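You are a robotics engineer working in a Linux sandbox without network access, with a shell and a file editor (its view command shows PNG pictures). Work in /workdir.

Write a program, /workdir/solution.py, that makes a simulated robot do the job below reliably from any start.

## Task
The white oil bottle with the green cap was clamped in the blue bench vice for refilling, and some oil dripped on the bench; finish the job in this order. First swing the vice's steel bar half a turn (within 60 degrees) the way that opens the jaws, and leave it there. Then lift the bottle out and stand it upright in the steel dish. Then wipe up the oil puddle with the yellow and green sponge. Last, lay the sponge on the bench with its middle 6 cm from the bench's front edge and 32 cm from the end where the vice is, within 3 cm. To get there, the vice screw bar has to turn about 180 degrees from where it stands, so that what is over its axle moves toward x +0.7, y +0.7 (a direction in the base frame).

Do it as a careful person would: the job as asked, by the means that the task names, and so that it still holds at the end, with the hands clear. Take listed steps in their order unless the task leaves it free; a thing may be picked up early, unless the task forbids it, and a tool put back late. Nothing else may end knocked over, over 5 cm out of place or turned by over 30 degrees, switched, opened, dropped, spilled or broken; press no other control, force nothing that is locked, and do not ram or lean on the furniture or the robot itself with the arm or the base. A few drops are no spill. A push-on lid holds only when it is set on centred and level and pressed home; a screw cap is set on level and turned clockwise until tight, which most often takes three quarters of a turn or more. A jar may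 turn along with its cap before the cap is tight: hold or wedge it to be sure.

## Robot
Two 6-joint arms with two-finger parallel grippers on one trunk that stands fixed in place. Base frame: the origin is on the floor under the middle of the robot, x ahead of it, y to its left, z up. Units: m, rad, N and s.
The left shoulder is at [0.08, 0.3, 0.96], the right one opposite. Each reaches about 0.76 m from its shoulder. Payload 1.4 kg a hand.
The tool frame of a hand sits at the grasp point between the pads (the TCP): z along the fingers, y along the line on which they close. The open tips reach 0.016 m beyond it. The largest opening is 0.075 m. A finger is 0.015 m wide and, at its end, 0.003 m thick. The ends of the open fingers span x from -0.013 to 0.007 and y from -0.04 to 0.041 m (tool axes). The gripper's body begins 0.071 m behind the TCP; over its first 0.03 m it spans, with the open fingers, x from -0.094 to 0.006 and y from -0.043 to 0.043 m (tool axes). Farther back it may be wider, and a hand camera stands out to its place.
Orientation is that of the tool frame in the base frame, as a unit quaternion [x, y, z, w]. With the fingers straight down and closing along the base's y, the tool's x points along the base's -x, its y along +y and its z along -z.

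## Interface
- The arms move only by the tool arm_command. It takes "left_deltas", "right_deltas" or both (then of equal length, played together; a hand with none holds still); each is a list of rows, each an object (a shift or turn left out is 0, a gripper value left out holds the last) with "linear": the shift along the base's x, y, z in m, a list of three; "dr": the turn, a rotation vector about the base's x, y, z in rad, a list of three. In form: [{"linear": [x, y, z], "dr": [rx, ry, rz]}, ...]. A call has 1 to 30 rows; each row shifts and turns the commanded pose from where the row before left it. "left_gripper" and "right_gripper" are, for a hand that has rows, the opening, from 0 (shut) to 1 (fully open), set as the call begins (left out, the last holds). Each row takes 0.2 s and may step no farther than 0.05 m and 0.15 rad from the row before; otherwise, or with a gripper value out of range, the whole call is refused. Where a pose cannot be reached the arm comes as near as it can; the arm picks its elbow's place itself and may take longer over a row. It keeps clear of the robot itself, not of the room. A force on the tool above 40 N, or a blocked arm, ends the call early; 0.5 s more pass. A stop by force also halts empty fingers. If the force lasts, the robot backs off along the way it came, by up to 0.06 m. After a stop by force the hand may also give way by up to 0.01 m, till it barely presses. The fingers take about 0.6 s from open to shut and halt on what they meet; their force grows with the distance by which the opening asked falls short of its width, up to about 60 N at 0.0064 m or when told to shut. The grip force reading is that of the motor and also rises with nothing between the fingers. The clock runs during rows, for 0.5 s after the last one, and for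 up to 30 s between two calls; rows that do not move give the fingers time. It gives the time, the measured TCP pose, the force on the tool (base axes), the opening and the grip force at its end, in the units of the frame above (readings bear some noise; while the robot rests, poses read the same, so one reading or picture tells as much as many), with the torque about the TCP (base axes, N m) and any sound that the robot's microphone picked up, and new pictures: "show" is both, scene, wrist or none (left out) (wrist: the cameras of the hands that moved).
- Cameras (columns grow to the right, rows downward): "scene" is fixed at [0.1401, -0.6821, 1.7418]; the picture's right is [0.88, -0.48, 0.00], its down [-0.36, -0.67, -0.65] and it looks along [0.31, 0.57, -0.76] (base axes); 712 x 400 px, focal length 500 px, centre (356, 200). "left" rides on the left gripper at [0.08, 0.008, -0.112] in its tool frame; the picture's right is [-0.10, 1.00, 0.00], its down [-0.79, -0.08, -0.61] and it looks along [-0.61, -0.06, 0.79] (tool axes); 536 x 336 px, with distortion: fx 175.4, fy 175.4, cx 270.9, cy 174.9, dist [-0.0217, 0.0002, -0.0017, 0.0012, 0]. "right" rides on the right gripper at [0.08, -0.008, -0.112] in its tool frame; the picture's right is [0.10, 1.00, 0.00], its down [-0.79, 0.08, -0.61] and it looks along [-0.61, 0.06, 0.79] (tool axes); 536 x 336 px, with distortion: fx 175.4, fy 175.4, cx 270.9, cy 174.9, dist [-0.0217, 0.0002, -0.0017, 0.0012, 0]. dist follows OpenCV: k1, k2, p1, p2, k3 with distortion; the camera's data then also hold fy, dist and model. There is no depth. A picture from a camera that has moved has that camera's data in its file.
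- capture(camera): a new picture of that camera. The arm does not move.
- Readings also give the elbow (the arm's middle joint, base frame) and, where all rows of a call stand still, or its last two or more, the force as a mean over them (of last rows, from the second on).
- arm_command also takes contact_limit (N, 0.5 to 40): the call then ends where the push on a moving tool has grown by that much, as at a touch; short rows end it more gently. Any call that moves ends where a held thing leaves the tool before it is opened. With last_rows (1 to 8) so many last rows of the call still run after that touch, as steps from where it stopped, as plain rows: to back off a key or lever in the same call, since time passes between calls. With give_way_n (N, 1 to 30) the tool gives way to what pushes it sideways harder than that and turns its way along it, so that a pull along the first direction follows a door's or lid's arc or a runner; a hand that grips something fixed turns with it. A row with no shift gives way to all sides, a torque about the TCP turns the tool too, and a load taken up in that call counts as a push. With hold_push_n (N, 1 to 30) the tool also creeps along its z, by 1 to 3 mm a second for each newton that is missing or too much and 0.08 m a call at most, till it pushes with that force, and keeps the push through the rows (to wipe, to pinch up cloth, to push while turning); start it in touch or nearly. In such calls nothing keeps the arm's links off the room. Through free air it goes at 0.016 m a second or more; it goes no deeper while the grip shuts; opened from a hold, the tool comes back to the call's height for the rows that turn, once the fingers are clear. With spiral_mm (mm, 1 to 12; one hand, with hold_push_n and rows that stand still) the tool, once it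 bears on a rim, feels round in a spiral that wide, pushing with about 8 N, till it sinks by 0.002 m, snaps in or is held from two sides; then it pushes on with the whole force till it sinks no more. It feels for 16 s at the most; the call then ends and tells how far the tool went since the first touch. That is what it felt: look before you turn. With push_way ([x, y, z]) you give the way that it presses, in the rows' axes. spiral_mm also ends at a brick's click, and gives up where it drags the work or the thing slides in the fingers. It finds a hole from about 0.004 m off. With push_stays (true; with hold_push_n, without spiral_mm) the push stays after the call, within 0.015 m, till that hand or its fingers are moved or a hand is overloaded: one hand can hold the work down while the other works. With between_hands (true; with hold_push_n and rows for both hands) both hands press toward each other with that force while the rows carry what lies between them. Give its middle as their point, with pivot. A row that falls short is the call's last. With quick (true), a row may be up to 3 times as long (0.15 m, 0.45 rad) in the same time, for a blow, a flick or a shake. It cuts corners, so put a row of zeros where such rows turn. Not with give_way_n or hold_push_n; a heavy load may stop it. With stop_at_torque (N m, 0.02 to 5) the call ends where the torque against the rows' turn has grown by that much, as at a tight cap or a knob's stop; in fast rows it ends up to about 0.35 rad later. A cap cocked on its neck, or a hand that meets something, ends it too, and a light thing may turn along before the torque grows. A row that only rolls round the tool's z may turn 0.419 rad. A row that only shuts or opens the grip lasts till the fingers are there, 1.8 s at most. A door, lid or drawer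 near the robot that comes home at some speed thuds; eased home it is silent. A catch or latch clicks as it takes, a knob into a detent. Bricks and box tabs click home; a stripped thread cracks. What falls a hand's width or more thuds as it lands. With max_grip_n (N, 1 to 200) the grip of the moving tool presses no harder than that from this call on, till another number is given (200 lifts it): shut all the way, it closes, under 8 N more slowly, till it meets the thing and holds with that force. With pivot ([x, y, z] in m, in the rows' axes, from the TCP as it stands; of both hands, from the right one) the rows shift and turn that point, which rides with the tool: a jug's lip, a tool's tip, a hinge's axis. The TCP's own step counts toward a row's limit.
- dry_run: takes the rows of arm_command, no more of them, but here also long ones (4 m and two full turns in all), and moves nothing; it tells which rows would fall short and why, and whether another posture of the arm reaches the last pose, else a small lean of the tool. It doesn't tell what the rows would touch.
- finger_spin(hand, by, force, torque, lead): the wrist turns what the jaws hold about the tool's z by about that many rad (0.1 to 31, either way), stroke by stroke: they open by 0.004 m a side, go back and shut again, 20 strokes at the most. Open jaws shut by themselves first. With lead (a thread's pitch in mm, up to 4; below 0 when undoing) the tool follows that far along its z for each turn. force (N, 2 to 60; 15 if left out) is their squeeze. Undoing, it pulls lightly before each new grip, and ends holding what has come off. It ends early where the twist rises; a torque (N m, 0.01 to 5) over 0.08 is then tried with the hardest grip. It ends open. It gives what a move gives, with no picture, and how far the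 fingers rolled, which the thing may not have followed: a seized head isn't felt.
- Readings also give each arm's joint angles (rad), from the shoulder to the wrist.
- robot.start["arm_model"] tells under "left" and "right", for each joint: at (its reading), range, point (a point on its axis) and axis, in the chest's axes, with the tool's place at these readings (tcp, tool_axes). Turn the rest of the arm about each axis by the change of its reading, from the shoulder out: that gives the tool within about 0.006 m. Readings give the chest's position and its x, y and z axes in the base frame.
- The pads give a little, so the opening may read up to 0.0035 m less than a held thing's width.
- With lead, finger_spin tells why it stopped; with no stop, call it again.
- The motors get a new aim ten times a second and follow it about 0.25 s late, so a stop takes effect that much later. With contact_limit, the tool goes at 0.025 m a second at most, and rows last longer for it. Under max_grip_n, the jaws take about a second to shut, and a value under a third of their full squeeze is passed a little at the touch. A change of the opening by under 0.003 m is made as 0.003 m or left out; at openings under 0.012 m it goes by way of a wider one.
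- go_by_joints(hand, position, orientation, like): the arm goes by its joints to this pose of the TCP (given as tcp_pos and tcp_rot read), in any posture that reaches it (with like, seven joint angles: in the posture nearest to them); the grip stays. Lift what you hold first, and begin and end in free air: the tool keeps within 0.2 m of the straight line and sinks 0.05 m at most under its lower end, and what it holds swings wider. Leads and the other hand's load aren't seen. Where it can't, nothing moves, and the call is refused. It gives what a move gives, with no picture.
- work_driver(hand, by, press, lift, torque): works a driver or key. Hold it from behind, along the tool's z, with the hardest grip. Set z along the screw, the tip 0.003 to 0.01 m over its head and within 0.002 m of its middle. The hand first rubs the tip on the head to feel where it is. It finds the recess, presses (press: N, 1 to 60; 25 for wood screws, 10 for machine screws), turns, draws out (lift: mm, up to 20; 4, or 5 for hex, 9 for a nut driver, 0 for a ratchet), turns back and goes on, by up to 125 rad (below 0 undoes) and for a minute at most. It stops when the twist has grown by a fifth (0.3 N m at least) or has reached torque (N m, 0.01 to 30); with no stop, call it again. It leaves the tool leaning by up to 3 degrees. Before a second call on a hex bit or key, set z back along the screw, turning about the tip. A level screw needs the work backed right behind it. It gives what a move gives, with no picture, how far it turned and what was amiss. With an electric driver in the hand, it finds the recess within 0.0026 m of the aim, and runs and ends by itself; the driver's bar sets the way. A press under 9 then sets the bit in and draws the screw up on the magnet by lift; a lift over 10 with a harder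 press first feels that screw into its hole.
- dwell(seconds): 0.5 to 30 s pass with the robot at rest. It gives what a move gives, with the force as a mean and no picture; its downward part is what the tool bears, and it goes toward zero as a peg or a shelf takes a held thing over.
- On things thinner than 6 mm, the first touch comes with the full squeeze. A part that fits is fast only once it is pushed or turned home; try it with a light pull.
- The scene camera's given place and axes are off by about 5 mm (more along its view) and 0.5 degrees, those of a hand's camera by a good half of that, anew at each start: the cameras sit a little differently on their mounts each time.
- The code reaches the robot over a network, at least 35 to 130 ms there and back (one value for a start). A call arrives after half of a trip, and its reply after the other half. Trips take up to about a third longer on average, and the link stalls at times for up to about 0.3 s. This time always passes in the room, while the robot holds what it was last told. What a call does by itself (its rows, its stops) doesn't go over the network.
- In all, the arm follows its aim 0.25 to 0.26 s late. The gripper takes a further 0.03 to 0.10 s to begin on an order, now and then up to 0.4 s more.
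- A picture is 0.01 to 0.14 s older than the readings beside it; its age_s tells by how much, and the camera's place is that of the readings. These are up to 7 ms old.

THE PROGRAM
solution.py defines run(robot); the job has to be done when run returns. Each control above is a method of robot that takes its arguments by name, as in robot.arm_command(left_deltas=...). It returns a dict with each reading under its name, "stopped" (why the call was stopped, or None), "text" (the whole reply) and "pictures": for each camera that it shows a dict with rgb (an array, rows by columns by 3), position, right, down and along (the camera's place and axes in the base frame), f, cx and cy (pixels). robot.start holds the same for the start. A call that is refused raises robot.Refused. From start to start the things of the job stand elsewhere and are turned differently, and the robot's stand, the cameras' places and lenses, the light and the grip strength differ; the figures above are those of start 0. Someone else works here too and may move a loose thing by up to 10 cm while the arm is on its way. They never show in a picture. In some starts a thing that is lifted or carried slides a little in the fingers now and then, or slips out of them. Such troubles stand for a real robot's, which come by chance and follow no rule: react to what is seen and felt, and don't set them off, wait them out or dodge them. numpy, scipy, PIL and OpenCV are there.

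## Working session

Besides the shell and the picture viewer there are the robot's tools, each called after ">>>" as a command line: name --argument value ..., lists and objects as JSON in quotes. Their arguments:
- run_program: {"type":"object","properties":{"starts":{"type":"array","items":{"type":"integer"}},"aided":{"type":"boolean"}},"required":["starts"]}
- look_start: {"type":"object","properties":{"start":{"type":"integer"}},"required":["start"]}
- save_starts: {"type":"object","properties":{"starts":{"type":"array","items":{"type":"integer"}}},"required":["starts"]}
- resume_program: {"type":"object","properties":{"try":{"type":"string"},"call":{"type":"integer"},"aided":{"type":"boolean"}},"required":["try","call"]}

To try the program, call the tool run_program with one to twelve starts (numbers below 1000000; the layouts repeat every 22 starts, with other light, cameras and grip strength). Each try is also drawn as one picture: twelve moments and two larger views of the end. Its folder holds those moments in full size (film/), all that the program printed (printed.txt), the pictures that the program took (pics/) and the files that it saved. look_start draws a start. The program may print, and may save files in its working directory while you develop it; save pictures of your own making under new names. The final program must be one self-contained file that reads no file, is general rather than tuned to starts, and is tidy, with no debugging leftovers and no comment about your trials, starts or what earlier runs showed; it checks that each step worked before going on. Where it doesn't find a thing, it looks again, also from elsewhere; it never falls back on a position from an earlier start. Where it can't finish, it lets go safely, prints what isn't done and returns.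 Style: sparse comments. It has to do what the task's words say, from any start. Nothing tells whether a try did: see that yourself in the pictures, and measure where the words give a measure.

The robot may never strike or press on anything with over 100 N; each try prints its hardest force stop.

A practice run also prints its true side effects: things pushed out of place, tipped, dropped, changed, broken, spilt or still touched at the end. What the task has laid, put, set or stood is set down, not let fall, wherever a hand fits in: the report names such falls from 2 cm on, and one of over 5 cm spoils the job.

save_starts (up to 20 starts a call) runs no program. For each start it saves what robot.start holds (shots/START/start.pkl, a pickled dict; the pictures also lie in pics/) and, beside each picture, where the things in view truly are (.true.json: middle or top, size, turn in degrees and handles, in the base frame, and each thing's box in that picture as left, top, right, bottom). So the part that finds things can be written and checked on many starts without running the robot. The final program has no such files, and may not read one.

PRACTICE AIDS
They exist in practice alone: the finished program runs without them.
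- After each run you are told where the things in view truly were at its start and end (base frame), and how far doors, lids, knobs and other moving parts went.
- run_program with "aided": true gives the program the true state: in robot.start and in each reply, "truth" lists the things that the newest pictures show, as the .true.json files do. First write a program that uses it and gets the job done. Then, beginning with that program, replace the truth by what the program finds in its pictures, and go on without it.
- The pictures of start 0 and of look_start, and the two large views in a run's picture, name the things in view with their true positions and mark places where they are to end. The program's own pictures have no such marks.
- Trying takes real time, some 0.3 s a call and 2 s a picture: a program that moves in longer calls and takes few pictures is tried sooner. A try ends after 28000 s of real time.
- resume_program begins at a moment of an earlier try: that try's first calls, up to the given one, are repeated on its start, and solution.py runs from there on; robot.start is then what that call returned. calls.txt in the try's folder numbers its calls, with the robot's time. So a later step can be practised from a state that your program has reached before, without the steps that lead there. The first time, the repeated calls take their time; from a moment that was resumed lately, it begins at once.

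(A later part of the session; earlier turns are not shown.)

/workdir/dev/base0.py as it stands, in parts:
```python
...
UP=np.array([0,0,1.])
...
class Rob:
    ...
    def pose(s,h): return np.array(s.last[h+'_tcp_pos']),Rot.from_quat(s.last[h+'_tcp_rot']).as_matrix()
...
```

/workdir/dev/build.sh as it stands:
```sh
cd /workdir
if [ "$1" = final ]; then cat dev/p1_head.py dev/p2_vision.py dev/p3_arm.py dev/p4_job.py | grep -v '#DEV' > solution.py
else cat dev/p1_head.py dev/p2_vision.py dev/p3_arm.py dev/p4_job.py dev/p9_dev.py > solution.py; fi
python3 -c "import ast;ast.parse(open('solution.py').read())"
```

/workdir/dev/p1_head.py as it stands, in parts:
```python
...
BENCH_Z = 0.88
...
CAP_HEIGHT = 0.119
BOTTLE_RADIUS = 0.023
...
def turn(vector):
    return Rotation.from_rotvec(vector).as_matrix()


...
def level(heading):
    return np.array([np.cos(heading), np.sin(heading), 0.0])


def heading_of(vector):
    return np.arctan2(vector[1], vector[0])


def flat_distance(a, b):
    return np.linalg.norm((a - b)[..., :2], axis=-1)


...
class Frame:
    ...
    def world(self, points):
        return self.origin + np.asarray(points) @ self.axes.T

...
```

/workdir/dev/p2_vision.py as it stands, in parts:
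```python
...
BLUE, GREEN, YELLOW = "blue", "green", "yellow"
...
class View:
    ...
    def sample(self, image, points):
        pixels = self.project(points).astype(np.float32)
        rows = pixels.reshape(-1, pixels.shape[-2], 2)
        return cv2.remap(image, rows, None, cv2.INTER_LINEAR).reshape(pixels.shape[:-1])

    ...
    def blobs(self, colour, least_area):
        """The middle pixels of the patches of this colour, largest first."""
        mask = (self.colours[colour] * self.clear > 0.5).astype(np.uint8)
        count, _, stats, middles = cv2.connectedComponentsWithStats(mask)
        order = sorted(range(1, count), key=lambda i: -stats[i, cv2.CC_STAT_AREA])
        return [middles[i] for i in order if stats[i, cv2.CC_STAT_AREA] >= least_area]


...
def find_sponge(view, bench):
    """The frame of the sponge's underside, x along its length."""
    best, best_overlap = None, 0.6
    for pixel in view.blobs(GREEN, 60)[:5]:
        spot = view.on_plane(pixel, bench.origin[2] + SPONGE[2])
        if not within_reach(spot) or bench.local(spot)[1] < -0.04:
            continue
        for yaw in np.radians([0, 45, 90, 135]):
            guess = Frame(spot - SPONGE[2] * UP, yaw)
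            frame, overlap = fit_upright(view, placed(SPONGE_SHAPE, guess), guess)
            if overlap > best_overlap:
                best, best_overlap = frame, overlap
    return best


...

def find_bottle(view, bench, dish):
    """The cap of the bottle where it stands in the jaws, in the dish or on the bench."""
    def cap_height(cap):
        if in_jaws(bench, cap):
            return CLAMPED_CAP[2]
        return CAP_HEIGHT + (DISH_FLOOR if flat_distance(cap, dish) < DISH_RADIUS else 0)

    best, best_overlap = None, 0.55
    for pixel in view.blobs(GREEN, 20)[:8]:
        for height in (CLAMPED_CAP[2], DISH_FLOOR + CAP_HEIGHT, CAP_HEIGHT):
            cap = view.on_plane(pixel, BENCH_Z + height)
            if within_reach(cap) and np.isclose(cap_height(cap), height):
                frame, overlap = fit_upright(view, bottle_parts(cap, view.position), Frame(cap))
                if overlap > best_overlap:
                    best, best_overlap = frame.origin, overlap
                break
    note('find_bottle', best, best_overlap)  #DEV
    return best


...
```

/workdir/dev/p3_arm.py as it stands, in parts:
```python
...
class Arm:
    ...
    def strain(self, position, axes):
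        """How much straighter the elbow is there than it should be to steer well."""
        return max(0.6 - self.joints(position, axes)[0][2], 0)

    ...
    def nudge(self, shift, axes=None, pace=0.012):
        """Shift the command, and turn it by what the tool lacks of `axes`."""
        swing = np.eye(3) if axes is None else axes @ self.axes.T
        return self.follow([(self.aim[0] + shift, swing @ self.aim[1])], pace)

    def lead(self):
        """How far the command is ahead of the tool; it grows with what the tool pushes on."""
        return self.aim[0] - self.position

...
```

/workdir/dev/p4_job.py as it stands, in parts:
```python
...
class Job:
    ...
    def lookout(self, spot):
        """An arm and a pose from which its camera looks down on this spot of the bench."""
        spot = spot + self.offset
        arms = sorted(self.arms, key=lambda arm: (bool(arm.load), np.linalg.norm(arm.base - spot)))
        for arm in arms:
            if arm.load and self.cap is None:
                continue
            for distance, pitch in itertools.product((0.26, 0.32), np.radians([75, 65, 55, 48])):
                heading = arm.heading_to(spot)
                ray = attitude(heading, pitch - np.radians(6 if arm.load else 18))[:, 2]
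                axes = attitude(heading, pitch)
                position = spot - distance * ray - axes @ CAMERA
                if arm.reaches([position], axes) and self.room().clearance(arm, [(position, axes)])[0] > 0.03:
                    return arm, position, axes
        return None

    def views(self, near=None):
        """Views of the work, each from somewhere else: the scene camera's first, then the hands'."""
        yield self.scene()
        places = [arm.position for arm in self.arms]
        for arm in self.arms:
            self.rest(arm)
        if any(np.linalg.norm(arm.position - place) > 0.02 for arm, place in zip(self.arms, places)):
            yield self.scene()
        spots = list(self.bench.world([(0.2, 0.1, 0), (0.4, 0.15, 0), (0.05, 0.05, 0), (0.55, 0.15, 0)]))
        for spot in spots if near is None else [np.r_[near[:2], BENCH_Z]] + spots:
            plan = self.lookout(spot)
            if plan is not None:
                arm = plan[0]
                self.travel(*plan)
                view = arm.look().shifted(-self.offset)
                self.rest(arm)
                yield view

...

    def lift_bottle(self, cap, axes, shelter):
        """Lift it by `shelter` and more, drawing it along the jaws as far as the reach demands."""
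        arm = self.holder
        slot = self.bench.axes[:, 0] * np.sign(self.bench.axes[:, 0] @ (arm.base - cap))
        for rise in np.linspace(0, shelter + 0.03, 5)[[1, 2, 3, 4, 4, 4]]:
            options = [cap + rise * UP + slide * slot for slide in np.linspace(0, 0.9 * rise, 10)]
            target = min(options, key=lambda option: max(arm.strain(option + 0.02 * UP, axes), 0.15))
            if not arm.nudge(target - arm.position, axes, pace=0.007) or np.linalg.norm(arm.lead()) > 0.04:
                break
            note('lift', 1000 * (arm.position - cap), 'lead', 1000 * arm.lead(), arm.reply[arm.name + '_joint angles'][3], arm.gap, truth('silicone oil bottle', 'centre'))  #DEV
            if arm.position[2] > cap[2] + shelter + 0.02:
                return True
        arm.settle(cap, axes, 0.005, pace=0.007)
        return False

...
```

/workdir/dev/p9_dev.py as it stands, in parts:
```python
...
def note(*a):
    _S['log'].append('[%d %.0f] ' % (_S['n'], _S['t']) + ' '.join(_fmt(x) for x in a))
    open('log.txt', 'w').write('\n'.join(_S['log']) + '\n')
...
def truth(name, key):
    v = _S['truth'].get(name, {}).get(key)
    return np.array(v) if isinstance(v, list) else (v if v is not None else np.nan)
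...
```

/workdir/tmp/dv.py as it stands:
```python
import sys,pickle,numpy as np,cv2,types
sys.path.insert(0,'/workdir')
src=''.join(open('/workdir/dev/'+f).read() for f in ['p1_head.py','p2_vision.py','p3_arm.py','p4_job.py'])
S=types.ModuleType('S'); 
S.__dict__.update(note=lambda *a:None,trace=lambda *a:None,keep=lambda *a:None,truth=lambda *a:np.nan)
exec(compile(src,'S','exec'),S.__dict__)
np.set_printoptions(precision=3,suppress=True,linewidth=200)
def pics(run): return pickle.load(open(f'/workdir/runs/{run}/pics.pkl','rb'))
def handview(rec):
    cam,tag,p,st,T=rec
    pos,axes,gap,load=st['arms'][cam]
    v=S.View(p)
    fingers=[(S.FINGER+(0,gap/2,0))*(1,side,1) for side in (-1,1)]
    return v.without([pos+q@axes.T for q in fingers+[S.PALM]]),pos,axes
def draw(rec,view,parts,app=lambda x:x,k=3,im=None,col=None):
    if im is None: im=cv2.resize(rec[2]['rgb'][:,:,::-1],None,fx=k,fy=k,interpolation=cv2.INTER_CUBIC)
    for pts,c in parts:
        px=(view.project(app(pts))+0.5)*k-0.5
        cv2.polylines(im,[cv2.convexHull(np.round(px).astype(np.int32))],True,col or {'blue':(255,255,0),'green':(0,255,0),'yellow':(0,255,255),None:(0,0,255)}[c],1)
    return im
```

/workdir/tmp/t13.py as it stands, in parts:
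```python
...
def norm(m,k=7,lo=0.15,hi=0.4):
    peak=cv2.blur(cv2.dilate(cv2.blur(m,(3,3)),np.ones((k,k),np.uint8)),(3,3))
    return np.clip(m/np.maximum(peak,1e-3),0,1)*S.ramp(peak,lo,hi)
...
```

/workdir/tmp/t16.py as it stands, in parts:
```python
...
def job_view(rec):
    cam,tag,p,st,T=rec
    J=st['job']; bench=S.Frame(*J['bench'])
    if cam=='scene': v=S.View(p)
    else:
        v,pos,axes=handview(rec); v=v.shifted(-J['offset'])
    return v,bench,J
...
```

```bash
cd /workdir && python3 - <<'E'
s=open('dev/p2_vision.py').read()
s=s.replace('''def find_bottle(view, bench, dish):
''','''def shows_bottle(view, cap):
    """Whether a white shoulder shows there between a dark cap and a dark band."""
    facing = np.array([level(heading_of(view.position - cap) + a) for a in np.linspace(-0.5, 0.5, 5)])

    def read(image, radius, height):
        return np.median(view.sample(image, cap + radius * facing + height * UP))

    clear, light, warmth = (read(image, 0.018, -0.028) for image in (view.clear, view.light, view.red - view.blue))
    band = min(read(view.light, BOTTLE_RADIUS, height) for height in (-0.046, -0.05, -0.054))
    return clear > 0.9 and warmth < 0.2 and light > max(read(view.light, 0.012, 0.002), band) + 0.35


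def find_bottle(view, bench, dish):
''')
s=s.replace('''    best, best_overlap = None, 0.55
    for pixel in view.blobs(GREEN, 20)[:8]:''','''    best, best_overlap = None, 0.35
    for pixel in view.blobs(GREEN, 15)[:8]:''')
s=s.replace('''                if overlap > best_overlap:
                    best, best_overlap = frame.origin, overlap''','''                if overlap > best_overlap and shows_bottle(view, frame.origin):
                    best, best_overlap = frame.origin, overlap''')
open('dev/p2_vision.py','w').write(s)
s=open('dev/p4_job.py').read()
s=s.replace('''        spots = list(self.bench.world([(0.2, 0.1, 0), (0.4, 0.15, 0), (0.05, 0.05, 0), (0.55, 0.15, 0)]))
        for spot in spots if near is None else [np.r_[near[:2], BENCH_Z]] + spots:''','''        spots = [self.bench.world((x, y, 0.06)) for x, y in ((0.2, 0.1), (0.4, 0.15), (0.05, 0.05), (0.55, 0.15))]
        for spot in spots if near is None else [near] + spots:''')
s=s.replace('looks down on this spot of the bench.','looks down on this spot.')
open('dev/p4_job.py','w').write(s)
E
cd tmp && cat > t18.py <<'E'
from dv import *
from t16 import job_view
import glob,os,sys
n=0
for d in sorted(glob.glob('/workdir/runs/'+(sys.argv[1] if len(sys.argv)>1 else '01[1345]*'))):
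    if not os.path.exists(d+'/pics.pkl'): continue
    P=pics(os.path.basename(d))
    for i,rec in enumerate(P):
        if rec[3]['job'] is None or rec[3]['job']['bench'] is None or rec[3]['job']['dish'] is None: continue
        if not rec[1].startswith(('views','survey')): continue
        v,bench,J=job_view(rec)
        T=rec[4].get('silicone oil bottle')
        c=S.find_bottle(v,bench,J['dish']); n+=1
        if c is None or S.flat_distance(c,np.array(T['centre']))>0.04: print(os.path.basename(d),i,rec[0],rec[1],c,T['centre'])
print(n)
E
python3 t18.py; sed -n 50,60p ../runs/014_start53/calls.txt | cut -c1-400; cat ../dev/base0.py ../dev/e4.py
```

```text
014_start53 12 scene views 80 None [0.684, -0.165, 0.023]
014_start53 13 scene views 81 None [0.684, -0.165, 0.023]
014_start53 15 scene views 89 None [0.684, -0.165, 0.023]
014_start53 16 scene views 90 None [0.684, -0.165, 0.023]
014_start53 18 scene views 98 None [0.684, -0.165, 0.023]
014_start53 19 scene views 99 None [0.684, -0.165, 0.023]
014_start53 21 scene views 107 None [0.684, -0.165, 0.023]
014_start53 22 scene views 108 None [0.684, -0.165, 0.023]
014_start53 24 scene views 116 None [0.684, -0.165, 0.023]
014_start53 25 scene views 117 None [0.684, -0.165, 0.023]
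015_start52 10 right views 78 None [0.606, -0.342, 0.955]
015_start52 15 right views 93 None [0.606, -0.342, 0.955]
015_start52 19 right views 105 None [0.606, -0.342, 0.955]
015_start52 24 right views 120 None [0.606, -0.342, 0.955]
015_start52 28 right views 132 None [0.606, -0.342, 0.955]
015_start52 33 right views 147 None [0.606, -0.342, 0.955]
015_start53 17 left views 112 None [0.583, -0.338, 0.955]
204
50 74.1 s capture
51 75.5 s arm_command
52 76.7 s arm_command
53 77.7 s arm_command
54 78.5 s arm_command
55 81.7 s arm_command
56 83.1 s arm_command
57 86.0 s arm_command
58 86.8 s arm_command
59 89.3 s arm_command
60 91.1 s arm_command
import numpy as np, cv2, pickle
from scipy.spatial.transform import Rotation as Rot
UP=np.array([0,0,1.])
def rot(v): return Rot.from_rotvec(v).as_matrix()
def rotvec(R): return Rot.from_matrix(R).as_rotvec()
def tool(heading,pitch,roll=0.):
    h,p=np.radians([heading,pitch])
    z=np.array([np.cos(h)*np.cos(p),np.sin(h)*np.cos(p),-np.sin(p)])
    y=np.array([-np.sin(h),np.cos(h),0])
    return np.array([np.cross(y,z),y,z]).T@rot([0,0,np.radians(roll)])
class Rob:
    def __init__(s,robot):
        s.r=robot; s.last=robot.start; s.log=[]; s.pics=[]
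        s.cmd={h:s.pose(h) for h in ('left','right')}
    def pose(s,h): return np.array(s.last[h+'_tcp_pos']),Rot.from_quat(s.last[h+'_tcp_rot']).as_matrix()
    def show(s,h,tag=''):
        p,R=s.pose(h); c,C=s.cmd[h]; L=s.last
        print(f"{tag} t={L['time']:.1f} {h} p={p.round(4)} err={(1000*(p-c)).round(1)} rerr={np.degrees(rotvec(R@C.T)).round(1)} F={L[h+'_wrist_force']} T={L[h+'_ft_torque']} gap={L[h+'_finger_gap']} gf={L[h+'_grip_force']} q={L[h+'_joint angles']} {L['stopped'] or ''}")
    def go(s,h,p,R=None,step=0.03,turn=0.1,grip=None,tag='',**kw):
        c,C=s.cmd[h]; R=C if R is None else R; p=np.array(p,float)
        d=p-c; w=rotvec(R@C.T)
        n=max(1,int(np.ceil(max(np.linalg.norm(d)/step,np.linalg.norm(w)/turn))))
        rows=[{'linear':(d/n).tolist(),'dr':(w/n).tolist()}]*n
        if grip is not None: kw[h+'_gripper']=grip
        for i in range(0,n,30):
            s.last=s.r.arm_command(**{h+'_deltas':rows[i:i+30]},**kw)
            if s.last['stopped']: break
        s.cmd[h]=(p,R); s.show(h,tag)
        if s.last['stopped']: print(s.last['text']); s.cmd[h]=s.pose(h)
    def snap(s,cam,tag=''):
        r=s.r.capture(camera=cam)
        s.pics.append((cam,tag,r['pictures'][cam],{k:v for k,v in s.last.items() if k!='pictures'},r.get('truth')))
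        pickle.dump(s.pics,open('pics.pkl','wb'))
        return r
def truth_frame(truth):
    T={t['name']:t for t in truth}
    b=T['vice screw bar']; v=-np.array(b['axis'],float); v/=np.linalg.norm(v)
    u=np.cross(v,UP); o=np.array(b['centre'])-0.13*u+0.12*v; o[2]=0.88
    return T,o,np.array([u,v,UP]).T,np.degrees(np.arctan2(v[1],v[0]))
def servo(b,h,p,R,tol=0.0015,n=4,tag='',**kw):
    p=np.array(p,float)
    b.go(h,p,R,tag=tag,**kw)
    for i in range(n):
        m,M=b.pose(h)
        if np.linalg.norm(m-p)<tol: break
        c,C=b.cmd[h]
        b.go(h,c+p-m,R@M.T@C,tag=f'  fix {(1000*(m-p)).round(1)}')
    print('  final',(1000*(b.pose(h)[0]-p)).round(1))
def rel(b,h,d,w=(0,0,0),**kw):
    c,C=b.cmd[h]; b.go(h,c+np.array(d),rot(w)@C,**kw)
def run(robot):
    b=Rob(robot); h='right'
    b.show(h,'start')
    for i in range(12):
        rel(b,h,[0,0,0.008],step=0.008,tag='up'); 
        t=b.last['text']
        extra=[l for l in t.split('\n') if not any(l.startswith(k) for k in ('time','left','right','chest'))]
        print('   ',str(extra)[:300] if i in (0,5,11) else '')
        if i%3==2:
            r=robot.capture(camera='scene'); print([ (t['centre'],t['tilt']) for t in r['truth'] if 'bottle' in t['name']])
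```

```bash
cd /workdir && grep -E '^\[(5[2-8]|69|7[0-6]) ' runs/014_start53/log.txt | cut -c1-200; grep -E 'bottle plan' runs/014_start53/log.txt runs/007_start0/log.txt; grep -B8 -A3 -E 'left the tool' runs/007_start0/log.txt | cut -c1-200 | head -40; ls runs/014_start53 runs/014_start53/film
```

```text
[52 77]       . right [0.66  0.024 1.076] lead [ 2.1  1.  -6.8] gap 0.0749 gf 0.000 F [2.1, 1.0, 0.1]
[53 78]       . right [0.66  0.023 1.075] lead [  1.6   0.5 -10.4] gap 0.0749 gf 0.100 F [-2.3, -1.7, 0.3]
[54 78]       . right [0.661 0.023 1.071] lead [  0.7   0.  -10.2] gap 0.0749 gf 0.100 F [-1.4, -0.8, 1.6]
[55 82]       . right [0.66  0.023 1.069] lead [ 0.9  0.1 -8. ] gap 0.0216 gf 30.900 F [0.2, -0.3, 0.9]
[55 82] gripped 0.022 30.900 [ 0.8  0.3 -2.4]
[56 83]       . right [0.658 0.019 1.07 ] lead [-2.7 -1.3 16. ] gap 0.0216 gf 31.100 F [-3.4, -1.9, -4.5]
[56 83] lift [-1.3 -3.5 -1.1] lead [-2.7 -1.3 16. ] 0.958 0.022 [0.652 0.012 1.004]
[57 86] NEWKEYS {'stopped in row 8 (right hand)': 'the held thing left the tool; the commanded pose is now the measured one'}
[57 86] STOPPED stopped in row 8 (right hand): the held thing left the tool; the commanded pose is now the measured one
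[57 86] SLIPPED [0.642 0.008 1.121] 0.000
[58 87]       . right [0.643 0.008 1.114] lead [-1.2  0.4  1.4] gap 0.0000 gf 10.700 F [9.3, 4.9, 4.0]
[69 105]       . right [ 0.628 -0.003  1.08 ] lead [ 0.5  2.6 -5.5] gap 0.0749 gf 0.100 F [-10.6, -5.2, -4.4]
[70 106]       . right [0.648 0.009 1.071] lead [ 0.5  2.8 -6.4] gap 0.0749 gf 0.000 F [-8.1, -5.4, -2.1]
[71 109]       . right [0.648 0.009 1.071] lead [ 1.5  2.5 -6.3] gap 0.0220 gf 30.600 F [-5.2, -3.0, -0.3]
[71 109] gripped 0.022 30.600 [-0.983  0.148  0.845]
[72 110]       . right [0.642 0.001 1.073] lead [-3.  -1.5 14.1] gap 0.0220 gf 30.600 F [7.8, 4.4, 0.3]
[72 110] lift [-6.9 -7.4  2.5] lead [-3.  -1.5 14.1] 0.935 0.022 [ 0.636 -0.004  1.004]
[73 113]       . right [ 0.625 -0.016  1.112] lead [-2.3  0.5 18.6] gap 0.0220 gf 31.200 F [7.9, 3.9, 2.0]
[73 113] lift [-23.6 -24.7  41.5] lead [-2.3  0.5 18.6] 0.972 0.022 [ 0.621 -0.02   1.043]
[74 114]       . right [ 0.61  -0.028  1.141] lead [-2.6 -1.8 16.9] gap 0.0220 gf 31.200 F [4.0, 1.6, -0.1]
[74 114] lift [-38.9 -36.7  70.6] lead [-2.6 -1.8 16.9] 0.990 0.022 [ 0.606 -0.031  1.073]
[75 116] SOUND heard thud
[75 116] NEWKEYS {'stopped in row 5 (right hand)': 'the held thing left the tool; the commanded pose is now the measured one', 'heard': 'thud'}
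[75 116] STOPPED stopped in row 5 (right hand): the held thing left the tool; the commanded pose is now the measured one
[75 116] SLIPPED [ 0.596 -0.044  1.168] 0.000
[76 117]       . right [ 0.595 -0.042  1.161] lead [ 0.1 -1.4  1.4] gap 0.0000 gf 40.600 F [3.7, 2.0, 2.9]
runs/014_start53/log.txt:[48 72] bottle plan right 14.000 0.072 strain 0
runs/014_start53/log.txt:[50 74] bottle plan right 12.000 -0.041 strain 0
runs/014_start53/log.txt:[66 102] bottle plan right 16.000 0.202 strain 0
runs/014_start53/log.txt:[68 103] bottle plan right 18.000 0.050 strain 0
runs/007_start0/log.txt:[45 71] bottle plan right 18 0.050
[54 84]       . right [0.665 0.017 1.05 ] lead [-0.8  0.4  4.7] gap 0.0748 gf 0.000 F [-6.5, -3.7, -1.9]
[55 85]       . right [0.666 0.017 1.054] lead [-1.7  0.5  9.4] gap 0.0748 gf 0.000 F [0.7, -0.4, 0.3]
[56 86]       . right [0.666 0.018 1.056] lead [-2.4 -0.  11.5] gap 0.0748 gf 0.000 F [-2.1, -1.4, -2.2]
[57 86]       . right [0.664 0.018 1.06 ] lead [-1.9 -0.3  9.8] gap 0.0748 gf 0.000 F [14.2, 7.0, 3.4]
[58 86] cap fit [-1.9  4.3  2.8] [-4.8  2.2  2.4] 0.877 1.000 err [7.1 5.8 0.3]
[59 90]       . right [0.664 0.017 1.06 ] lead [-1.6  0.2 10. ] gap 0.0226 gf 33.500 F [5.8, 2.3, 1.1]
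[59 90] gripped 0.023 33.500
[60 90]       . right [0.662 0.015 1.079] lead [1.7 2.3 4.3] gap 0.0231 gf 0.800 F [-8.8, -5.5, -3.3]
[61 91] NEWKEYS {'stopped in row 1 (right hand)': 'the held thing left the tool; the commanded pose is now the measured one'}
[61 91] STOPPED stopped in row 1 (right hand): the held thing left the tool; the commanded pose is now the measured one
[61 91] lift 0.000 [0.656 0.012 1.004] 0
[62 94]       . right [ 0.631 -0.014  1.133] lead [-1.6 -4.  13.1] gap 0.0000 gf 1.600 F [9.3, 5.6, 4.0]
[63 95]       . right [ 0.629 -0.018  1.152] lead [-1.1 -3.6  8. ] gap 0.0000 gf 2.200 F [7.2, 3.8, 2.7]
runs/014_start53:
calls.txt
film
film.png
log.txt
pics
pics.pkl
printed.txt
solution.py

runs/014_start53/film:
00_0s.png
01_24s.png
02_41s.png
03_66s.png
04_72s.png
05_96s.png
06_102s.png
07_125s.png
08_138s.png
09_151s.png
10_164s.png
11_177s.png
```

```bash
cd /workdir && python3 - <<'E'
s=open('dev/p4_job.py').read()
old=s[s.index('    def lift_bottle('):s.index('            note(\'lift\'')]
new='''    def lift_bottle(self, cap, axes, shelter):
        """Lift its foot straight up by `shelter` and more, leaning it along the jaws if the reach demands."""
        arm = self.holder
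        hinge = self.bench.axes[:, 1] * np.sign(self.bench.axes[:, 0] @ (arm.base - cap))
        for rise in np.linspace(0, shelter + 0.03, 5)[[1, 2, 3, 4, 4, 4]]:
            leans = [turn(hinge * angle) for angle in np.linspace(0, 2.4 * rise, 10)]
            poses = [(cap + (rise - CAP_HEIGHT) * UP + CAP_HEIGHT * lean[:, 2], lean @ axes) for lean in leans]
            target, leaned = min(poses, key=lambda pose: max(arm.strain(pose[0] + 0.02 * UP, pose[1]), 0.1))
            if not arm.nudge(target - arm.position, leaned, pace=0.007) or np.linalg.norm(arm.lead()) > 0.04:
                break
'''
s=s.replace(old,new)
s=s.replace("arm.gap, truth('silicone oil bottle', 'centre'))  #DEV\n            if arm.position[2] > cap[2] + shelter","arm.gap, truth('silicone oil bottle', 'centre'), truth('silicone oil bottle', 'tilt'), 'pitch', np.degrees(-np.arcsin(arm.axes[2, 2])))  #DEV\n            if arm.position[2] > cap[2] + shelter")
open('dev/p4_job.py','w').write(s)
E
sh dev/build.sh; sed -n '/def lift_bottle/,/return False/p' dev/p4_job.py
```

```text
    def lift_bottle(self, cap, axes, shelter):
        """Lift its foot straight up by `shelter` and more, leaning it along the jaws if the reach demands."""
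        arm = self.holder
        hinge = self.bench.axes[:, 1] * np.sign(self.bench.axes[:, 0] @ (arm.base - cap))
        for rise in np.linspace(0, shelter + 0.03, 5)[[1, 2, 3, 4, 4, 4]]:
            leans = [turn(hinge * angle) for angle in np.linspace(0, 2.4 * rise, 10)]
            poses = [(cap + (rise - CAP_HEIGHT) * UP + CAP_HEIGHT * lean[:, 2], lean @ axes) for lean in leans]
            target, leaned = min(poses, key=lambda pose: max(arm.strain(pose[0] + 0.02 * UP, pose[1]), 0.1))
            if not arm.nudge(target - arm.position, leaned, pace=0.007) or np.linalg.norm(arm.lead()) > 0.04:
                break
            note('lift', 1000 * (arm.position - cap), 'lead', 1000 * arm.lead(), arm.reply[arm.name + '_joint angles'][3], arm.gap, truth('silicone oil bottle', 'centre'), truth('silicone oil bottle', 'tilt'), 'pitch', np.degrees(-np.arcsin(arm.axes[2, 2])))  #DEV
            if arm.position[2] > cap[2] + shelter + 0.02:
                return True
        arm.settle(cap, axes, 0.005, pace=0.007)
        return False
```

>>> run_program --starts '[52,57,58,60,61,62,63,68]' --aided true

```text
start 52: the program ran to its end; ended at 180 s after 127 calls; force stops 0; side effects: none; picture: runs/016_start52/film.png
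truly, at the start (base frame, m): vice screw bar middle [0.587, 0.078, 0.926], turned to 2880.0 degrees (shut 0.0, open 200.0); silicone oil bottle middle [0.658, 0.014, 1.004], turned -135.0 degrees; steel parts dish middle [0.598, -0.344, 0.901], turned -139.0 degrees; sponge middle [0.481, -0.269, 0.896]; side bench top top [0.366, -0.748, 0.88], turned -135.0 degrees; ink pad middle [0.265, -0.548, 0.888], turned -135.0 degrees; battery charger middle [0.509, -0.537, 0.904], turned -135.0 degrees; spare battery pack middle [0.523, -0.552, 0.927], turned -135.0 degrees; left side bench drawer middle [0.623, -0.379, 0.741], slid to 0.0 (shut 0.0, open 0.385); rubber stamp middle [0.156, -0.636, 0.919], turned -135.0 degrees; vice jaw middle [0.64, 0.025, 0.95], slid to 0.048 (shut 0.0, open 0.08); lid middle [0.658, 0.014, 1.061], turned -135.0 degrees
truly, at the end (base frame, m): vice screw bar middle [0.585, 0.08, 0.926], turned to 3044.2 degrees (shut 0.0, open 200.0); silicone oil bottle middle [0.601, -0.343, 0.955], turned -168.0 degrees; steel parts dish middle [0.598, -0.344, 0.901], turned -139.0 degrees; sponge middle [0.574, -0.177, 0.896]; side bench top top [0.366, -0.748, 0.88], turned -135.0 degrees; ink pad middle [0.265, -0.548, 0.888], turned -135.0 degrees; lid middle [0.601, -0.343, 1.012], turned -168.0 degrees; spare battery pack middle [0.523, -0.552, 0.927], turned -135.0 degrees; battery charger middle [0.509, -0.537, 0.904], turned -135.0 degrees; rubber stamp middle [0.156, -0.636, 0.919], turned -135.0 degrees; parts scale tare button middle [0.289, -0.721, 0.899], slid to -0.0 (shut 0.0, open 0.002); parts scale middle [0.389, -0.742, 0.889], turned -135.0 degrees
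truly, parts that move: vice screw bar turns from 0 (shut) to 200 (open) degrees: 2880 at the start, 2880 to 3044.2 on the way, 3044.2 at the end; left side bench drawer slides from 0 (shut) to 385 (open) mm: 0 at the start, 0 to 0 on the way, 0 at the end; vice jaw slides from 0 (shut) to 80 (open) mm: 48 at the start, 48 to 50.7 on the way, 50.7 at the end; second right small parts cabinet drawer slides from 0 (shut) to 125 (open) mm: 0 at the start, 0 to 0 on the way, 0 at the end; top right small parts cabinet drawer slides from 0 (shut) to 125 (open) mm: 0 at the start, 0 to 0 on the way, 0 at the end; third right small parts cabinet drawer slides from 0 (shut) to 125 (open) mm: 0 at the start, 0 to 0 on the way, 0 at the end; second third small parts cabinet drawer slides from 0 (shut) to 125 (open) mm: 0 at the start, 0 to 0 on the way, 0 at the end; top third small parts cabinet drawer slides from 0 (shut) to 125 (open) mm: 0 at the start, 0 to 0 on the way, 0 at the end

start 57: the program ran to its end; ended at 191 s after 129 calls; force stops 0; side effects: none; picture: runs/016_start57/film.png
truly, at the start (base frame, m): vice screw bar middle [0.587, 0.078, 0.926], turned to 2880.0 degrees (shut 0.0, open 200.0); silicone oil bottle middle [0.658, 0.014, 1.004], turned -135.0 degrees; steel parts dish middle [0.605, -0.327, 0.901], turned -132.0 degrees; sponge middle [0.448, -0.279, 0.896]; side bench top top [0.366, -0.748, 0.88], turned -135.0 degrees; ink pad middle [0.265, -0.548, 0.888], turned -135.0 degrees; battery charger middle [0.509, -0.537, 0.904], turned -135.0 degrees; spare battery pack middle [0.523, -0.552, 0.927], turned -135.0 degrees; left side bench drawer middle [0.623, -0.379, 0.741], slid to 0.0 (shut 0.0, open 0.385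); vice jaw middle [0.64, 0.025, 0.95], slid to 0.048 (shut 0.0, open 0.08); lid middle [0.658, 0.014, 1.061], turned -135.0 degrees; parts scale middle [0.389, -0.742, 0.889], turned -135.0 degrees
truly, at the end (base frame, m): vice screw bar middle [0.585, 0.08, 0.926], turned to 3050.4 degrees (shut 0.0, open 200.0); silicone oil bottle middle [0.605, -0.331, 0.955], turned -152.0 degrees; steel parts dish middle [0.605, -0.327, 0.901], turned -132.0 degrees; sponge middle [0.576, -0.185, 0.896]; side bench top top [0.366, -0.748, 0.88], turned -135.0 degrees; ink pad middle [0.265, -0.548, 0.888], turned -135.0 degrees; lid middle [0.605, -0.331, 1.012], turned -152.0 degrees; spare battery pack middle [0.523, -0.552, 0.927], turned -135.0 degrees; battery charger middle [0.509, -0.537, 0.904], turned -135.0 degrees; rubber stamp middle [0.156, -0.636, 0.919], turned -135.0 degrees; parts scale tare button middle [0.289, -0.721, 0.899], slid to -0.0 (shut 0.0, open 0.002); parts scale middle [0.389, -0.742, 0.889], turned -135.0 degrees
truly, parts that move: vice screw bar turns from 0 (shut) to 200 (open) degrees: 2880 at the start, 2880 to 3050.4 on the way, 3050.4 at the end; left side bench drawer slides from 0 (shut) to 385 (open) mm: 0 at the start, 0 to 0 on the way, 0 at the end; vice jaw slides from 0 (shut) to 80 (open) mm: 48 at the start, 48 to 50.8 on the way, 50.8 at the end; second right small parts cabinet drawer slides from 0 (shut) to 125 (open) mm: 0 at the start, 0 to 0 on the way, 0 at the end; top right small parts cabinet drawer slides from 0 (shut) to 125 (open) mm: 0 at the start, 0 to 0 on the way, 0 at the end; third right small parts cabinet drawer slides from 0 (shut) to 125 (open) mm: 0 at the start, 0 to 0 on the way, 0 at the end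; second third small parts cabinet drawer slides from 0 (shut) to 125 (open) mm: 0 at the start, 0 to 0 on the way, 0 at the end; top third small parts cabinet drawer slides from 0 (shut) to 125 (open) mm: 0 at the start, 0 to 0 on the way, 0 at the end

start 58: the program ran to its end; ended at 203 s after 127 calls; force stops 0; side effects: none; picture: runs/016_start58/film.png
truly, at the start (base frame, m): vice screw bar middle [0.622, 0.043, 0.926], turned to 2880.0 degrees (shut 0.0, open 200.0); silicone oil bottle middle [0.693, -0.021, 1.004], turned -135.0 degrees; steel parts dish middle [0.622, -0.368, 0.901], turned -135.0 degrees; sponge middle [0.495, -0.303, 0.896]; side bench top top [0.402, -0.783, 0.88], turned -135.0 degrees; ink pad middle [0.3, -0.583, 0.888], turned -135.0 degrees; battery charger middle [0.544, -0.573, 0.904], turned -135.0 degrees; spare battery pack middle [0.559, -0.587, 0.927], turned -135.0 degrees; left side bench drawer middle [0.658, -0.414, 0.741], slid to 0.0 (shut 0.0, open 0.385); vice jaw middle [0.675, -0.01, 0.95], slid to 0.048 (shut 0.0, open 0.08)
truly, at the end (base frame, m): vice screw bar middle [0.62, 0.044, 0.926], turned to 3044.7 degrees (shut 0.0, open 200.0); silicone oil bottle middle [0.626, -0.368, 0.955], turned -165.0 degrees; steel parts dish middle [0.622, -0.368, 0.901], turned -135.0 degrees; sponge middle [0.614, -0.217, 0.896]; side bench top top [0.402, -0.783, 0.88], turned -135.0 degrees; ink pad middle [0.3, -0.583, 0.888], turned -135.0 degrees; lid middle [0.626, -0.368, 1.012], turned -165.0 degrees; battery charger middle [0.544, -0.573, 0.904], turned -135.0 degrees; spare battery pack middle [0.559, -0.587, 0.927], turned -135.0 degrees; rubber stamp middle [0.191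, -0.672, 0.919], turned -135.0 degrees; parts scale tare button middle [0.325, -0.756, 0.899], slid to -0.0 (shut 0.0, open 0.002)
truly, parts that move: vice screw bar turns from 0 (shut) to 200 (open) degrees: 2880 at the start, 2880 to 3044.7 on the way, 3044.7 at the end; left side bench drawer slides from 0 (shut) to 385 (open) mm: 0 at the start, 0 to 0 on the way, 0 at the end; vice jaw slides from 0 (shut) to 80 (open) mm: 48 at the start, 48 to 50.7 on the way, 50.7 at the end; second right small parts cabinet drawer slides from 0 (shut) to 125 (open) mm: 0 at the start, 0 to 0 on the way, 0 at the end; top right small parts cabinet drawer slides from 0 (shut) to 125 (open) mm: 0 at the start, 0 to 0 on the way, 0 at the end; third right small parts cabinet drawer slides from 0 (shut) to 125 (open) mm: 0 at the start, 0 to 0 on the way, 0 at the end; second third small parts cabinet drawer slides from 0 (shut) to 125 (open) mm: 0 at the start, 0 to 0 on the way, 0 at the end; bottom right small parts cabinet drawer slides from 0 (shut) to 125 (open) mm: 0 at the start, 0 to 0 on the way, 0 at the end

start 60: the program ran to its end; ended at 190 s after 131 calls; force stops 0; side effects: none; picture: runs/016_start60/film.png
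truly, at the start (base frame, m): vice screw bar middle [0.587, 0.007, 0.926], turned to 2880.0 degrees (shut 0.0, open 200.0); silicone oil bottle middle [0.658, -0.057, 1.004], turned -135.0 degrees; steel parts dish middle [0.595, -0.396, 0.901], turned -127.0 degrees; sponge middle [0.43, -0.454, 0.896]; ink pad middle [0.265, -0.619, 0.888], turned -135.0 degrees; battery charger middle [0.509, -0.608, 0.904], turned -135.0 degrees; left side bench drawer middle [0.623, -0.449, 0.741], slid to 0.0 (shut 0.0, open 0.385); spare battery pack middle [0.523, -0.622, 0.927], turned -135.0 degrees; vice jaw middle [0.64, -0.046, 0.95], slid to 0.048 (shut 0.0, open 0.08)
truly, at the end (base frame, m): vice screw bar middle [0.585, 0.009, 0.926], turned to 3046.1 degrees (shut 0.0, open 200.0); silicone oil bottle middle [0.597, -0.392, 0.955], turned -166.0 degrees; steel parts dish middle [0.595, -0.396, 0.901], turned -127.0 degrees; sponge middle [0.576, -0.255, 0.896]; side bench top top [0.366, -0.819, 0.88], turned -135.0 degrees; lid middle [0.597, -0.392, 1.012], turned -166.0 degrees; ink pad middle [0.265, -0.619, 0.888], turned -135.0 degrees; battery charger middle [0.509, -0.608, 0.904], turned -135.0 degrees; spare battery pack middle [0.523, -0.622, 0.927], turned -135.0 degrees; rubber stamp middle [0.156, -0.707, 0.919], turned -135.0 degrees
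truly, parts that move: vice screw bar turns from 0 (shut) to 200 (open) degrees: 2880 at the start, 2880 to 3046.1 on the way, 3046.1 at the end; left side bench drawer slides from 0 (shut) to 385 (open) mm: 0 at the start, 0 to 0 on the way, 0 at the end; vice jaw slides from 0 (shut) to 80 (open) mm: 48 at the start, 48 to 50.8 on the way, 50.8 at the end; top right small parts cabinet drawer slides from 0 (shut) to 125 (open) mm: 0 at the start, 0 to 0 on the way, 0 at the end; second right small parts cabinet drawer slides from 0 (shut) to 125 (open) mm: 0 at the start, 0 to 0 on the way, 0 at the end; top third small parts cabinet drawer slides from 0 (shut) to 125 (open) mm: 0 at the start, 0 to 0 on the way, 0 at the end; third right small parts cabinet drawer slides from 0 (shut) to 125 (open) mm: 0 at the start, 0 to 0 on the way, 0 at the end; second third small parts cabinet drawer slides from 0 (shut) to 125 (open) mm: 0 at the start, 0 to 0 on the way, 0 at the end

start 61: the program ran to its end; ended at 186 s after 123 calls; force stops 0; side effects: none; picture: runs/016_start61/film.png
truly, at the start (base frame, m): vice screw bar middle [0.587, 0.078, 0.926], turned to 2880.0 degrees (shut 0.0, open 200.0); silicone oil bottle middle [0.658, 0.014, 1.004], turned -135.0 degrees; steel parts dish middle [0.604, -0.337, 0.901], turned 30.0 degrees; sponge middle [0.466, -0.25, 0.896]; side bench top top [0.366, -0.748, 0.88], turned -135.0 degrees; ink pad middle [0.265, -0.548, 0.888], turned -135.0 degrees; battery charger middle [0.509, -0.537, 0.904], turned -135.0 degrees; spare battery pack middle [0.523, -0.552, 0.927], turned -135.0 degrees; left side bench drawer middle [0.623, -0.379, 0.741], slid to 0.0 (shut 0.0, open 0.385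); vice jaw middle [0.64, 0.025, 0.95], slid to 0.048 (shut 0.0, open 0.08); rubber stamp middle [0.156, -0.636, 0.919], turned -135.0 degrees; lid middle [0.658, 0.014, 1.061], turned -135.0 degrees
truly, at the end (base frame, m): vice screw bar middle [0.585, 0.08, 0.926], turned to 3052.7 degrees (shut 0.0, open 200.0); silicone oil bottle middle [0.608, -0.332, 0.955], turned -152.0 degrees; steel parts dish middle [0.604, -0.337, 0.901], turned 31.0 degrees; sponge middle [0.578, -0.187, 0.896]; side bench top top [0.366, -0.748, 0.88], turned -135.0 degrees; ink pad middle [0.265, -0.548, 0.888], turned -135.0 degrees; lid middle [0.608, -0.332, 1.012], turned -152.0 degrees; battery charger middle [0.509, -0.537, 0.904], turned -135.0 degrees; spare battery pack middle [0.523, -0.552, 0.927], turned -135.0 degrees; rubber stamp middle [0.156, -0.636, 0.919], turned -135.0 degrees; parts scale tare button middle [0.289, -0.721, 0.899], slid to -0.0 (shut 0.0, open 0.002); parts scale middle [0.389, -0.742, 0.889], turned -135.0 degrees
truly, parts that move: vice screw bar turns from 0 (shut) to 200 (open) degrees: 2880 at the start, 2880 to 3052.7 on the way, 3052.7 at the end; left side bench drawer slides from 0 (shut) to 385 (open) mm: 0 at the start, 0 to 0 on the way, 0 at the end; vice jaw slides from 0 (shut) to 80 (open) mm: 48 at the start, 48 to 50.9 on the way, 50.9 at the end; second right small parts cabinet drawer slides from 0 (shut) to 125 (open) mm: 0 at the start, 0 to 0 on the way, 0 at the end; top right small parts cabinet drawer slides from 0 (shut) to 125 (open) mm: 0 at the start, 0 to 0 on the way, 0 at the end; third right small parts cabinet drawer slides from 0 (shut) to 125 (open) mm: 0 at the start, 0 to 0 on the way, 0 at the end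; second third small parts cabinet drawer slides from 0 (shut) to 125 (open) mm: 0 at the start, 0 to 0 on the way, 0 at the end; top third small parts cabinet drawer slides from 0 (shut) to 125 (open) mm: 0 at the start, 0 to 0 on the way, 0 at the end

start 62: the program ran to its end; ended at 192 s after 120 calls; force stops 0; side effects: none; picture: runs/016_start62/film.png
truly, at the start (base frame, m): vice screw bar middle [0.622, 0.043, 0.926], turned to 2880.0 degrees (shut 0.0, open 200.0); silicone oil bottle middle [0.693, -0.021, 1.004], turned -135.0 degrees; steel parts dish middle [0.637, -0.378, 0.901], turned 122.0 degrees; sponge middle [0.429, -0.373, 0.896]; ink pad middle [0.3, -0.583, 0.888], turned -135.0 degrees; battery charger middle [0.544, -0.573, 0.904], turned -135.0 degrees; spare battery pack middle [0.559, -0.587, 0.927], turned -135.0 degrees; left side bench drawer middle [0.658, -0.414, 0.741], slid to 0.0 (shut 0.0, open 0.385); vice jaw middle [0.675, -0.01, 0.95], slid to 0.048 (shut 0.0, open 0.08)
truly, at the end (base frame, m): vice screw bar middle [0.62, 0.045, 0.926], turned to 3056.9 degrees (shut 0.0, open 200.0); silicone oil bottle middle [0.635, -0.375, 0.955], turned -167.0 degrees; steel parts dish middle [0.637, -0.378, 0.901], turned 122.0 degrees; sponge middle [0.613, -0.221, 0.896]; side bench top top [0.402, -0.783, 0.88], turned -135.0 degrees; rubber stamp middle [0.191, -0.672, 0.919], turned -135.0 degrees; ink pad middle [0.3, -0.583, 0.888], turned -135.0 degrees; motor test switch middle [0.127, -0.905, 0.951], turned to 0.0 degrees (shut 0.0, open 60.0); parts scale tare button middle [0.325, -0.756, 0.899], slid to -0.0 (shut 0.0, open 0.002)
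truly, parts that move: vice screw bar turns from 0 (shut) to 200 (open) degrees: 2880 at the start, 2880 to 3056.9 on the way, 3056.9 at the end; left side bench drawer slides from 0 (shut) to 385 (open) mm: 0 at the start, 0 to 0 on the way, 0 at the end; vice jaw slides from 0 (shut) to 80 (open) mm: 48 at the start, 48 to 50.9 on the way, 50.9 at the end; second right small parts cabinet drawer slides from 0 (shut) to 125 (open) mm: 0 at the start, 0 to 0 on the way, 0 at the end; top right small parts cabinet drawer slides from 0 (shut) to 125 (open) mm: 0 at the start, 0 to 0 on the way, 0 at the end; third right small parts cabinet drawer slides from 0 (shut) to 125 (open) mm: 0 at the start, 0 to 0 on the way, 0 at the end; second third small parts cabinet drawer slides from 0 (shut) to 125 (open) mm: 0 at the start, 0 to 0 on the way, 0 at the end; top third small parts cabinet drawer slides from 0 (shut) to 125 (open) mm: 0 at the start, 0 to 0 on the way, 0 at the end

start 63: the program ran to its end; ended at 168 s after 117 calls; force stops 0; side effects: none; picture: runs/016_start63/film.png
truly, at the start (base frame, m): vice screw bar middle [0.31, 0.52, 0.926], turned to 2880.0 degrees (shut 0.0, open 200.0); silicone oil bottle middle [0.405, 0.525, 1.004], turned -90.0 degrees; steel parts dish middle [0.608, 0.223, 0.901], turned 83.0 degrees; sponge middle [0.462, 0.2, 0.896]; rubber stamp middle [0.51, -0.29, 0.919], turned -90.0 degrees; ink pad middle [0.525, -0.15, 0.888], turned -90.0 degrees; vice jaw middle [0.385, 0.52, 0.95], slid to 0.048 (shut 0.0, open 0.08); lid middle [0.405, 0.525, 1.061], turned -90.0 degrees; motor test switch middle [0.63, -0.5, 0.951], turned to 0.0 degrees (shut 0.0, open 60.0); right side bench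 drawer middle [0.658, -0.422, 0.741], slid to 0.0 (shut 0.0, open 0.385); parts scale middle [0.75, -0.2, 0.889], turned -90.0 degrees; motor test stand cord middle [0.789, -0.414, 0.889]; battery charger middle [0.69, 0.03, 0.904], turned -90.0 degrees
truly, at the end (base frame, m): vice screw bar middle [0.307, 0.52, 0.926], turned to 3048.0 degrees (shut 0.0, open 200.0); silicone oil bottle middle [0.608, 0.229, 0.955], turned -112.0 degrees; steel parts dish middle [0.608, 0.223, 0.901], turned 83.0 degrees; sponge middle [0.489, 0.321, 0.896]; side bench top top [0.738, -0.22, 0.88], turned -90.0 degrees; vice jaw middle [0.382, 0.52, 0.95], slid to 0.0508 (shut 0.0, open 0.08); rubber stamp middle [0.51, -0.29, 0.919], turned -90.0 degrees; lid middle [0.608, 0.229, 1.012], turned -112.0 degrees; ink pad middle [0.525, -0.15, 0.888], turned -90.0 degrees; motor test switch middle [0.63, -0.5, 0.951], turned to 0.0 degrees (shut 0.0, open 60.0)
truly, parts that move: vice screw bar turns from 0 (shut) to 200 (open) degrees: 2880 at the start, 2880 to 3048 on the way, 3048 at the end; vice jaw slides from 0 (shut) to 80 (open) mm: 48 at the start, 48 to 50.8 on the way, 50.8 at the end; motor test switch turns from 0 (shut) to 60 (open) degrees: 0 at the start, 0 to 0 on the way, 0 at the end; right side bench drawer slides from 0 (shut) to 385 (open) mm: 0 at the start, 0 to 0 on the way, 0 at the end; left side bench drawer slides from 0 (shut) to 385 (open) mm: 0 at the start, 0 to 0 on the way, 0 at the end; second right small parts cabinet drawer slides from 0 (shut) to 125 (open) mm: 0 at the start, 0 to 0 on the way, 0 at the end; top right small parts cabinet drawer slides from 0 (shut) to 125 (open) mm: 0 at the start, 0 to 0 on the way, 0 at the end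; third right small parts cabinet drawer slides from 0 (shut) to 125 (open) mm: 0 at the start, 0 to 0 on the way, 0 at the end

start 68: the program ran to its end; ended at 188 s after 125 calls; force stops 0; side effects: none; picture: runs/016_start68/film.png
truly, at the start (base frame, m): vice screw bar middle [0.36, 0.17, 0.926], turned to 2880.0 degrees (shut 0.0, open 200.0); silicone oil bottle middle [0.455, 0.175, 1.004], turned -90.0 degrees; steel parts dish middle [0.67, -0.122, 0.901], turned -177.0 degrees; sponge middle [0.546, -0.263, 0.896]; side bench top top [0.788, -0.57, 0.88], turned -90.0 degrees; vice jaw middle [0.435, 0.17, 0.95], slid to 0.048 (shut 0.0, open 0.08); lid middle [0.455, 0.175, 1.061], turned -90.0 degrees; ink pad middle [0.575, -0.5, 0.888], turned -90.0 degrees; battery charger middle [0.74, -0.32, 0.904], turned -90.0 degrees; spare battery pack middle [0.76, -0.32, 0.927], turned -90.0 degrees; rubber stamp middle [0.56, -0.64, 0.919], turned -90.0 degrees; left side bench drawer middle [0.708, -0.127, 0.741], slid to 0.0 (shut 0.0, open 0.385); parts scale tare button middle [0.714, -0.605, 0.899], slid to -0.0 (shut 0.0, open 0.002)
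truly, at the end (base frame, m): vice screw bar middle [0.357, 0.17, 0.926], turned to 3059.1 degrees (shut 0.0, open 200.0); silicone oil bottle middle [0.666, -0.108, 0.955], turned -143.0 degrees; steel parts dish middle [0.67, -0.122, 0.901], turned -177.0 degrees; sponge middle [0.538, -0.022, 0.896]; side bench top top [0.788, -0.57, 0.88], turned -90.0 degrees; vice jaw middle [0.432, 0.17, 0.95], slid to 0.051 (shut 0.0, open 0.08); ink pad middle [0.575, -0.5, 0.888], turned -90.0 degrees; rubber stamp middle [0.56, -0.64, 0.919], turned -90.0 degrees; lid middle [0.666, -0.108, 1.012], turned -143.0 degrees
truly, parts that move: vice screw bar turns from 0 (shut) to 200 (open) degrees: 2880 at the start, 2880 to 3059.1 on the way, 3059.1 at the end; vice jaw slides from 0 (shut) to 80 (open) mm: 48 at the start, 48 to 51 on the way, 51 at the end; left side bench drawer slides from 0 (shut) to 385 (open) mm: 0 at the start, 0 to 0 on the way, 0 at the end; parts scale tare button slides from 0 (shut) to 2 (open) mm: -0 at the start, -0 to -0 on the way, -0 at the end; top right small parts cabinet drawer slides from 0 (shut) to 125 (open) mm: 0 at the start, 0 to 0 on the way, 0 at the end; top third small parts cabinet drawer slides from 0 (shut) to 125 (open) mm: 0 at the start, 0 to 0 on the way, 0 at the end; third right small parts cabinet drawer slides from 0 (shut) to 125 (open) mm: 0 at the start, 0 to 0 on the way, 0 at the end; top second small parts cabinet drawer slides from 0 (shut) to 125 (open) mm: 0 at the start, 0 to 0 on the way, 0 at the end
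```

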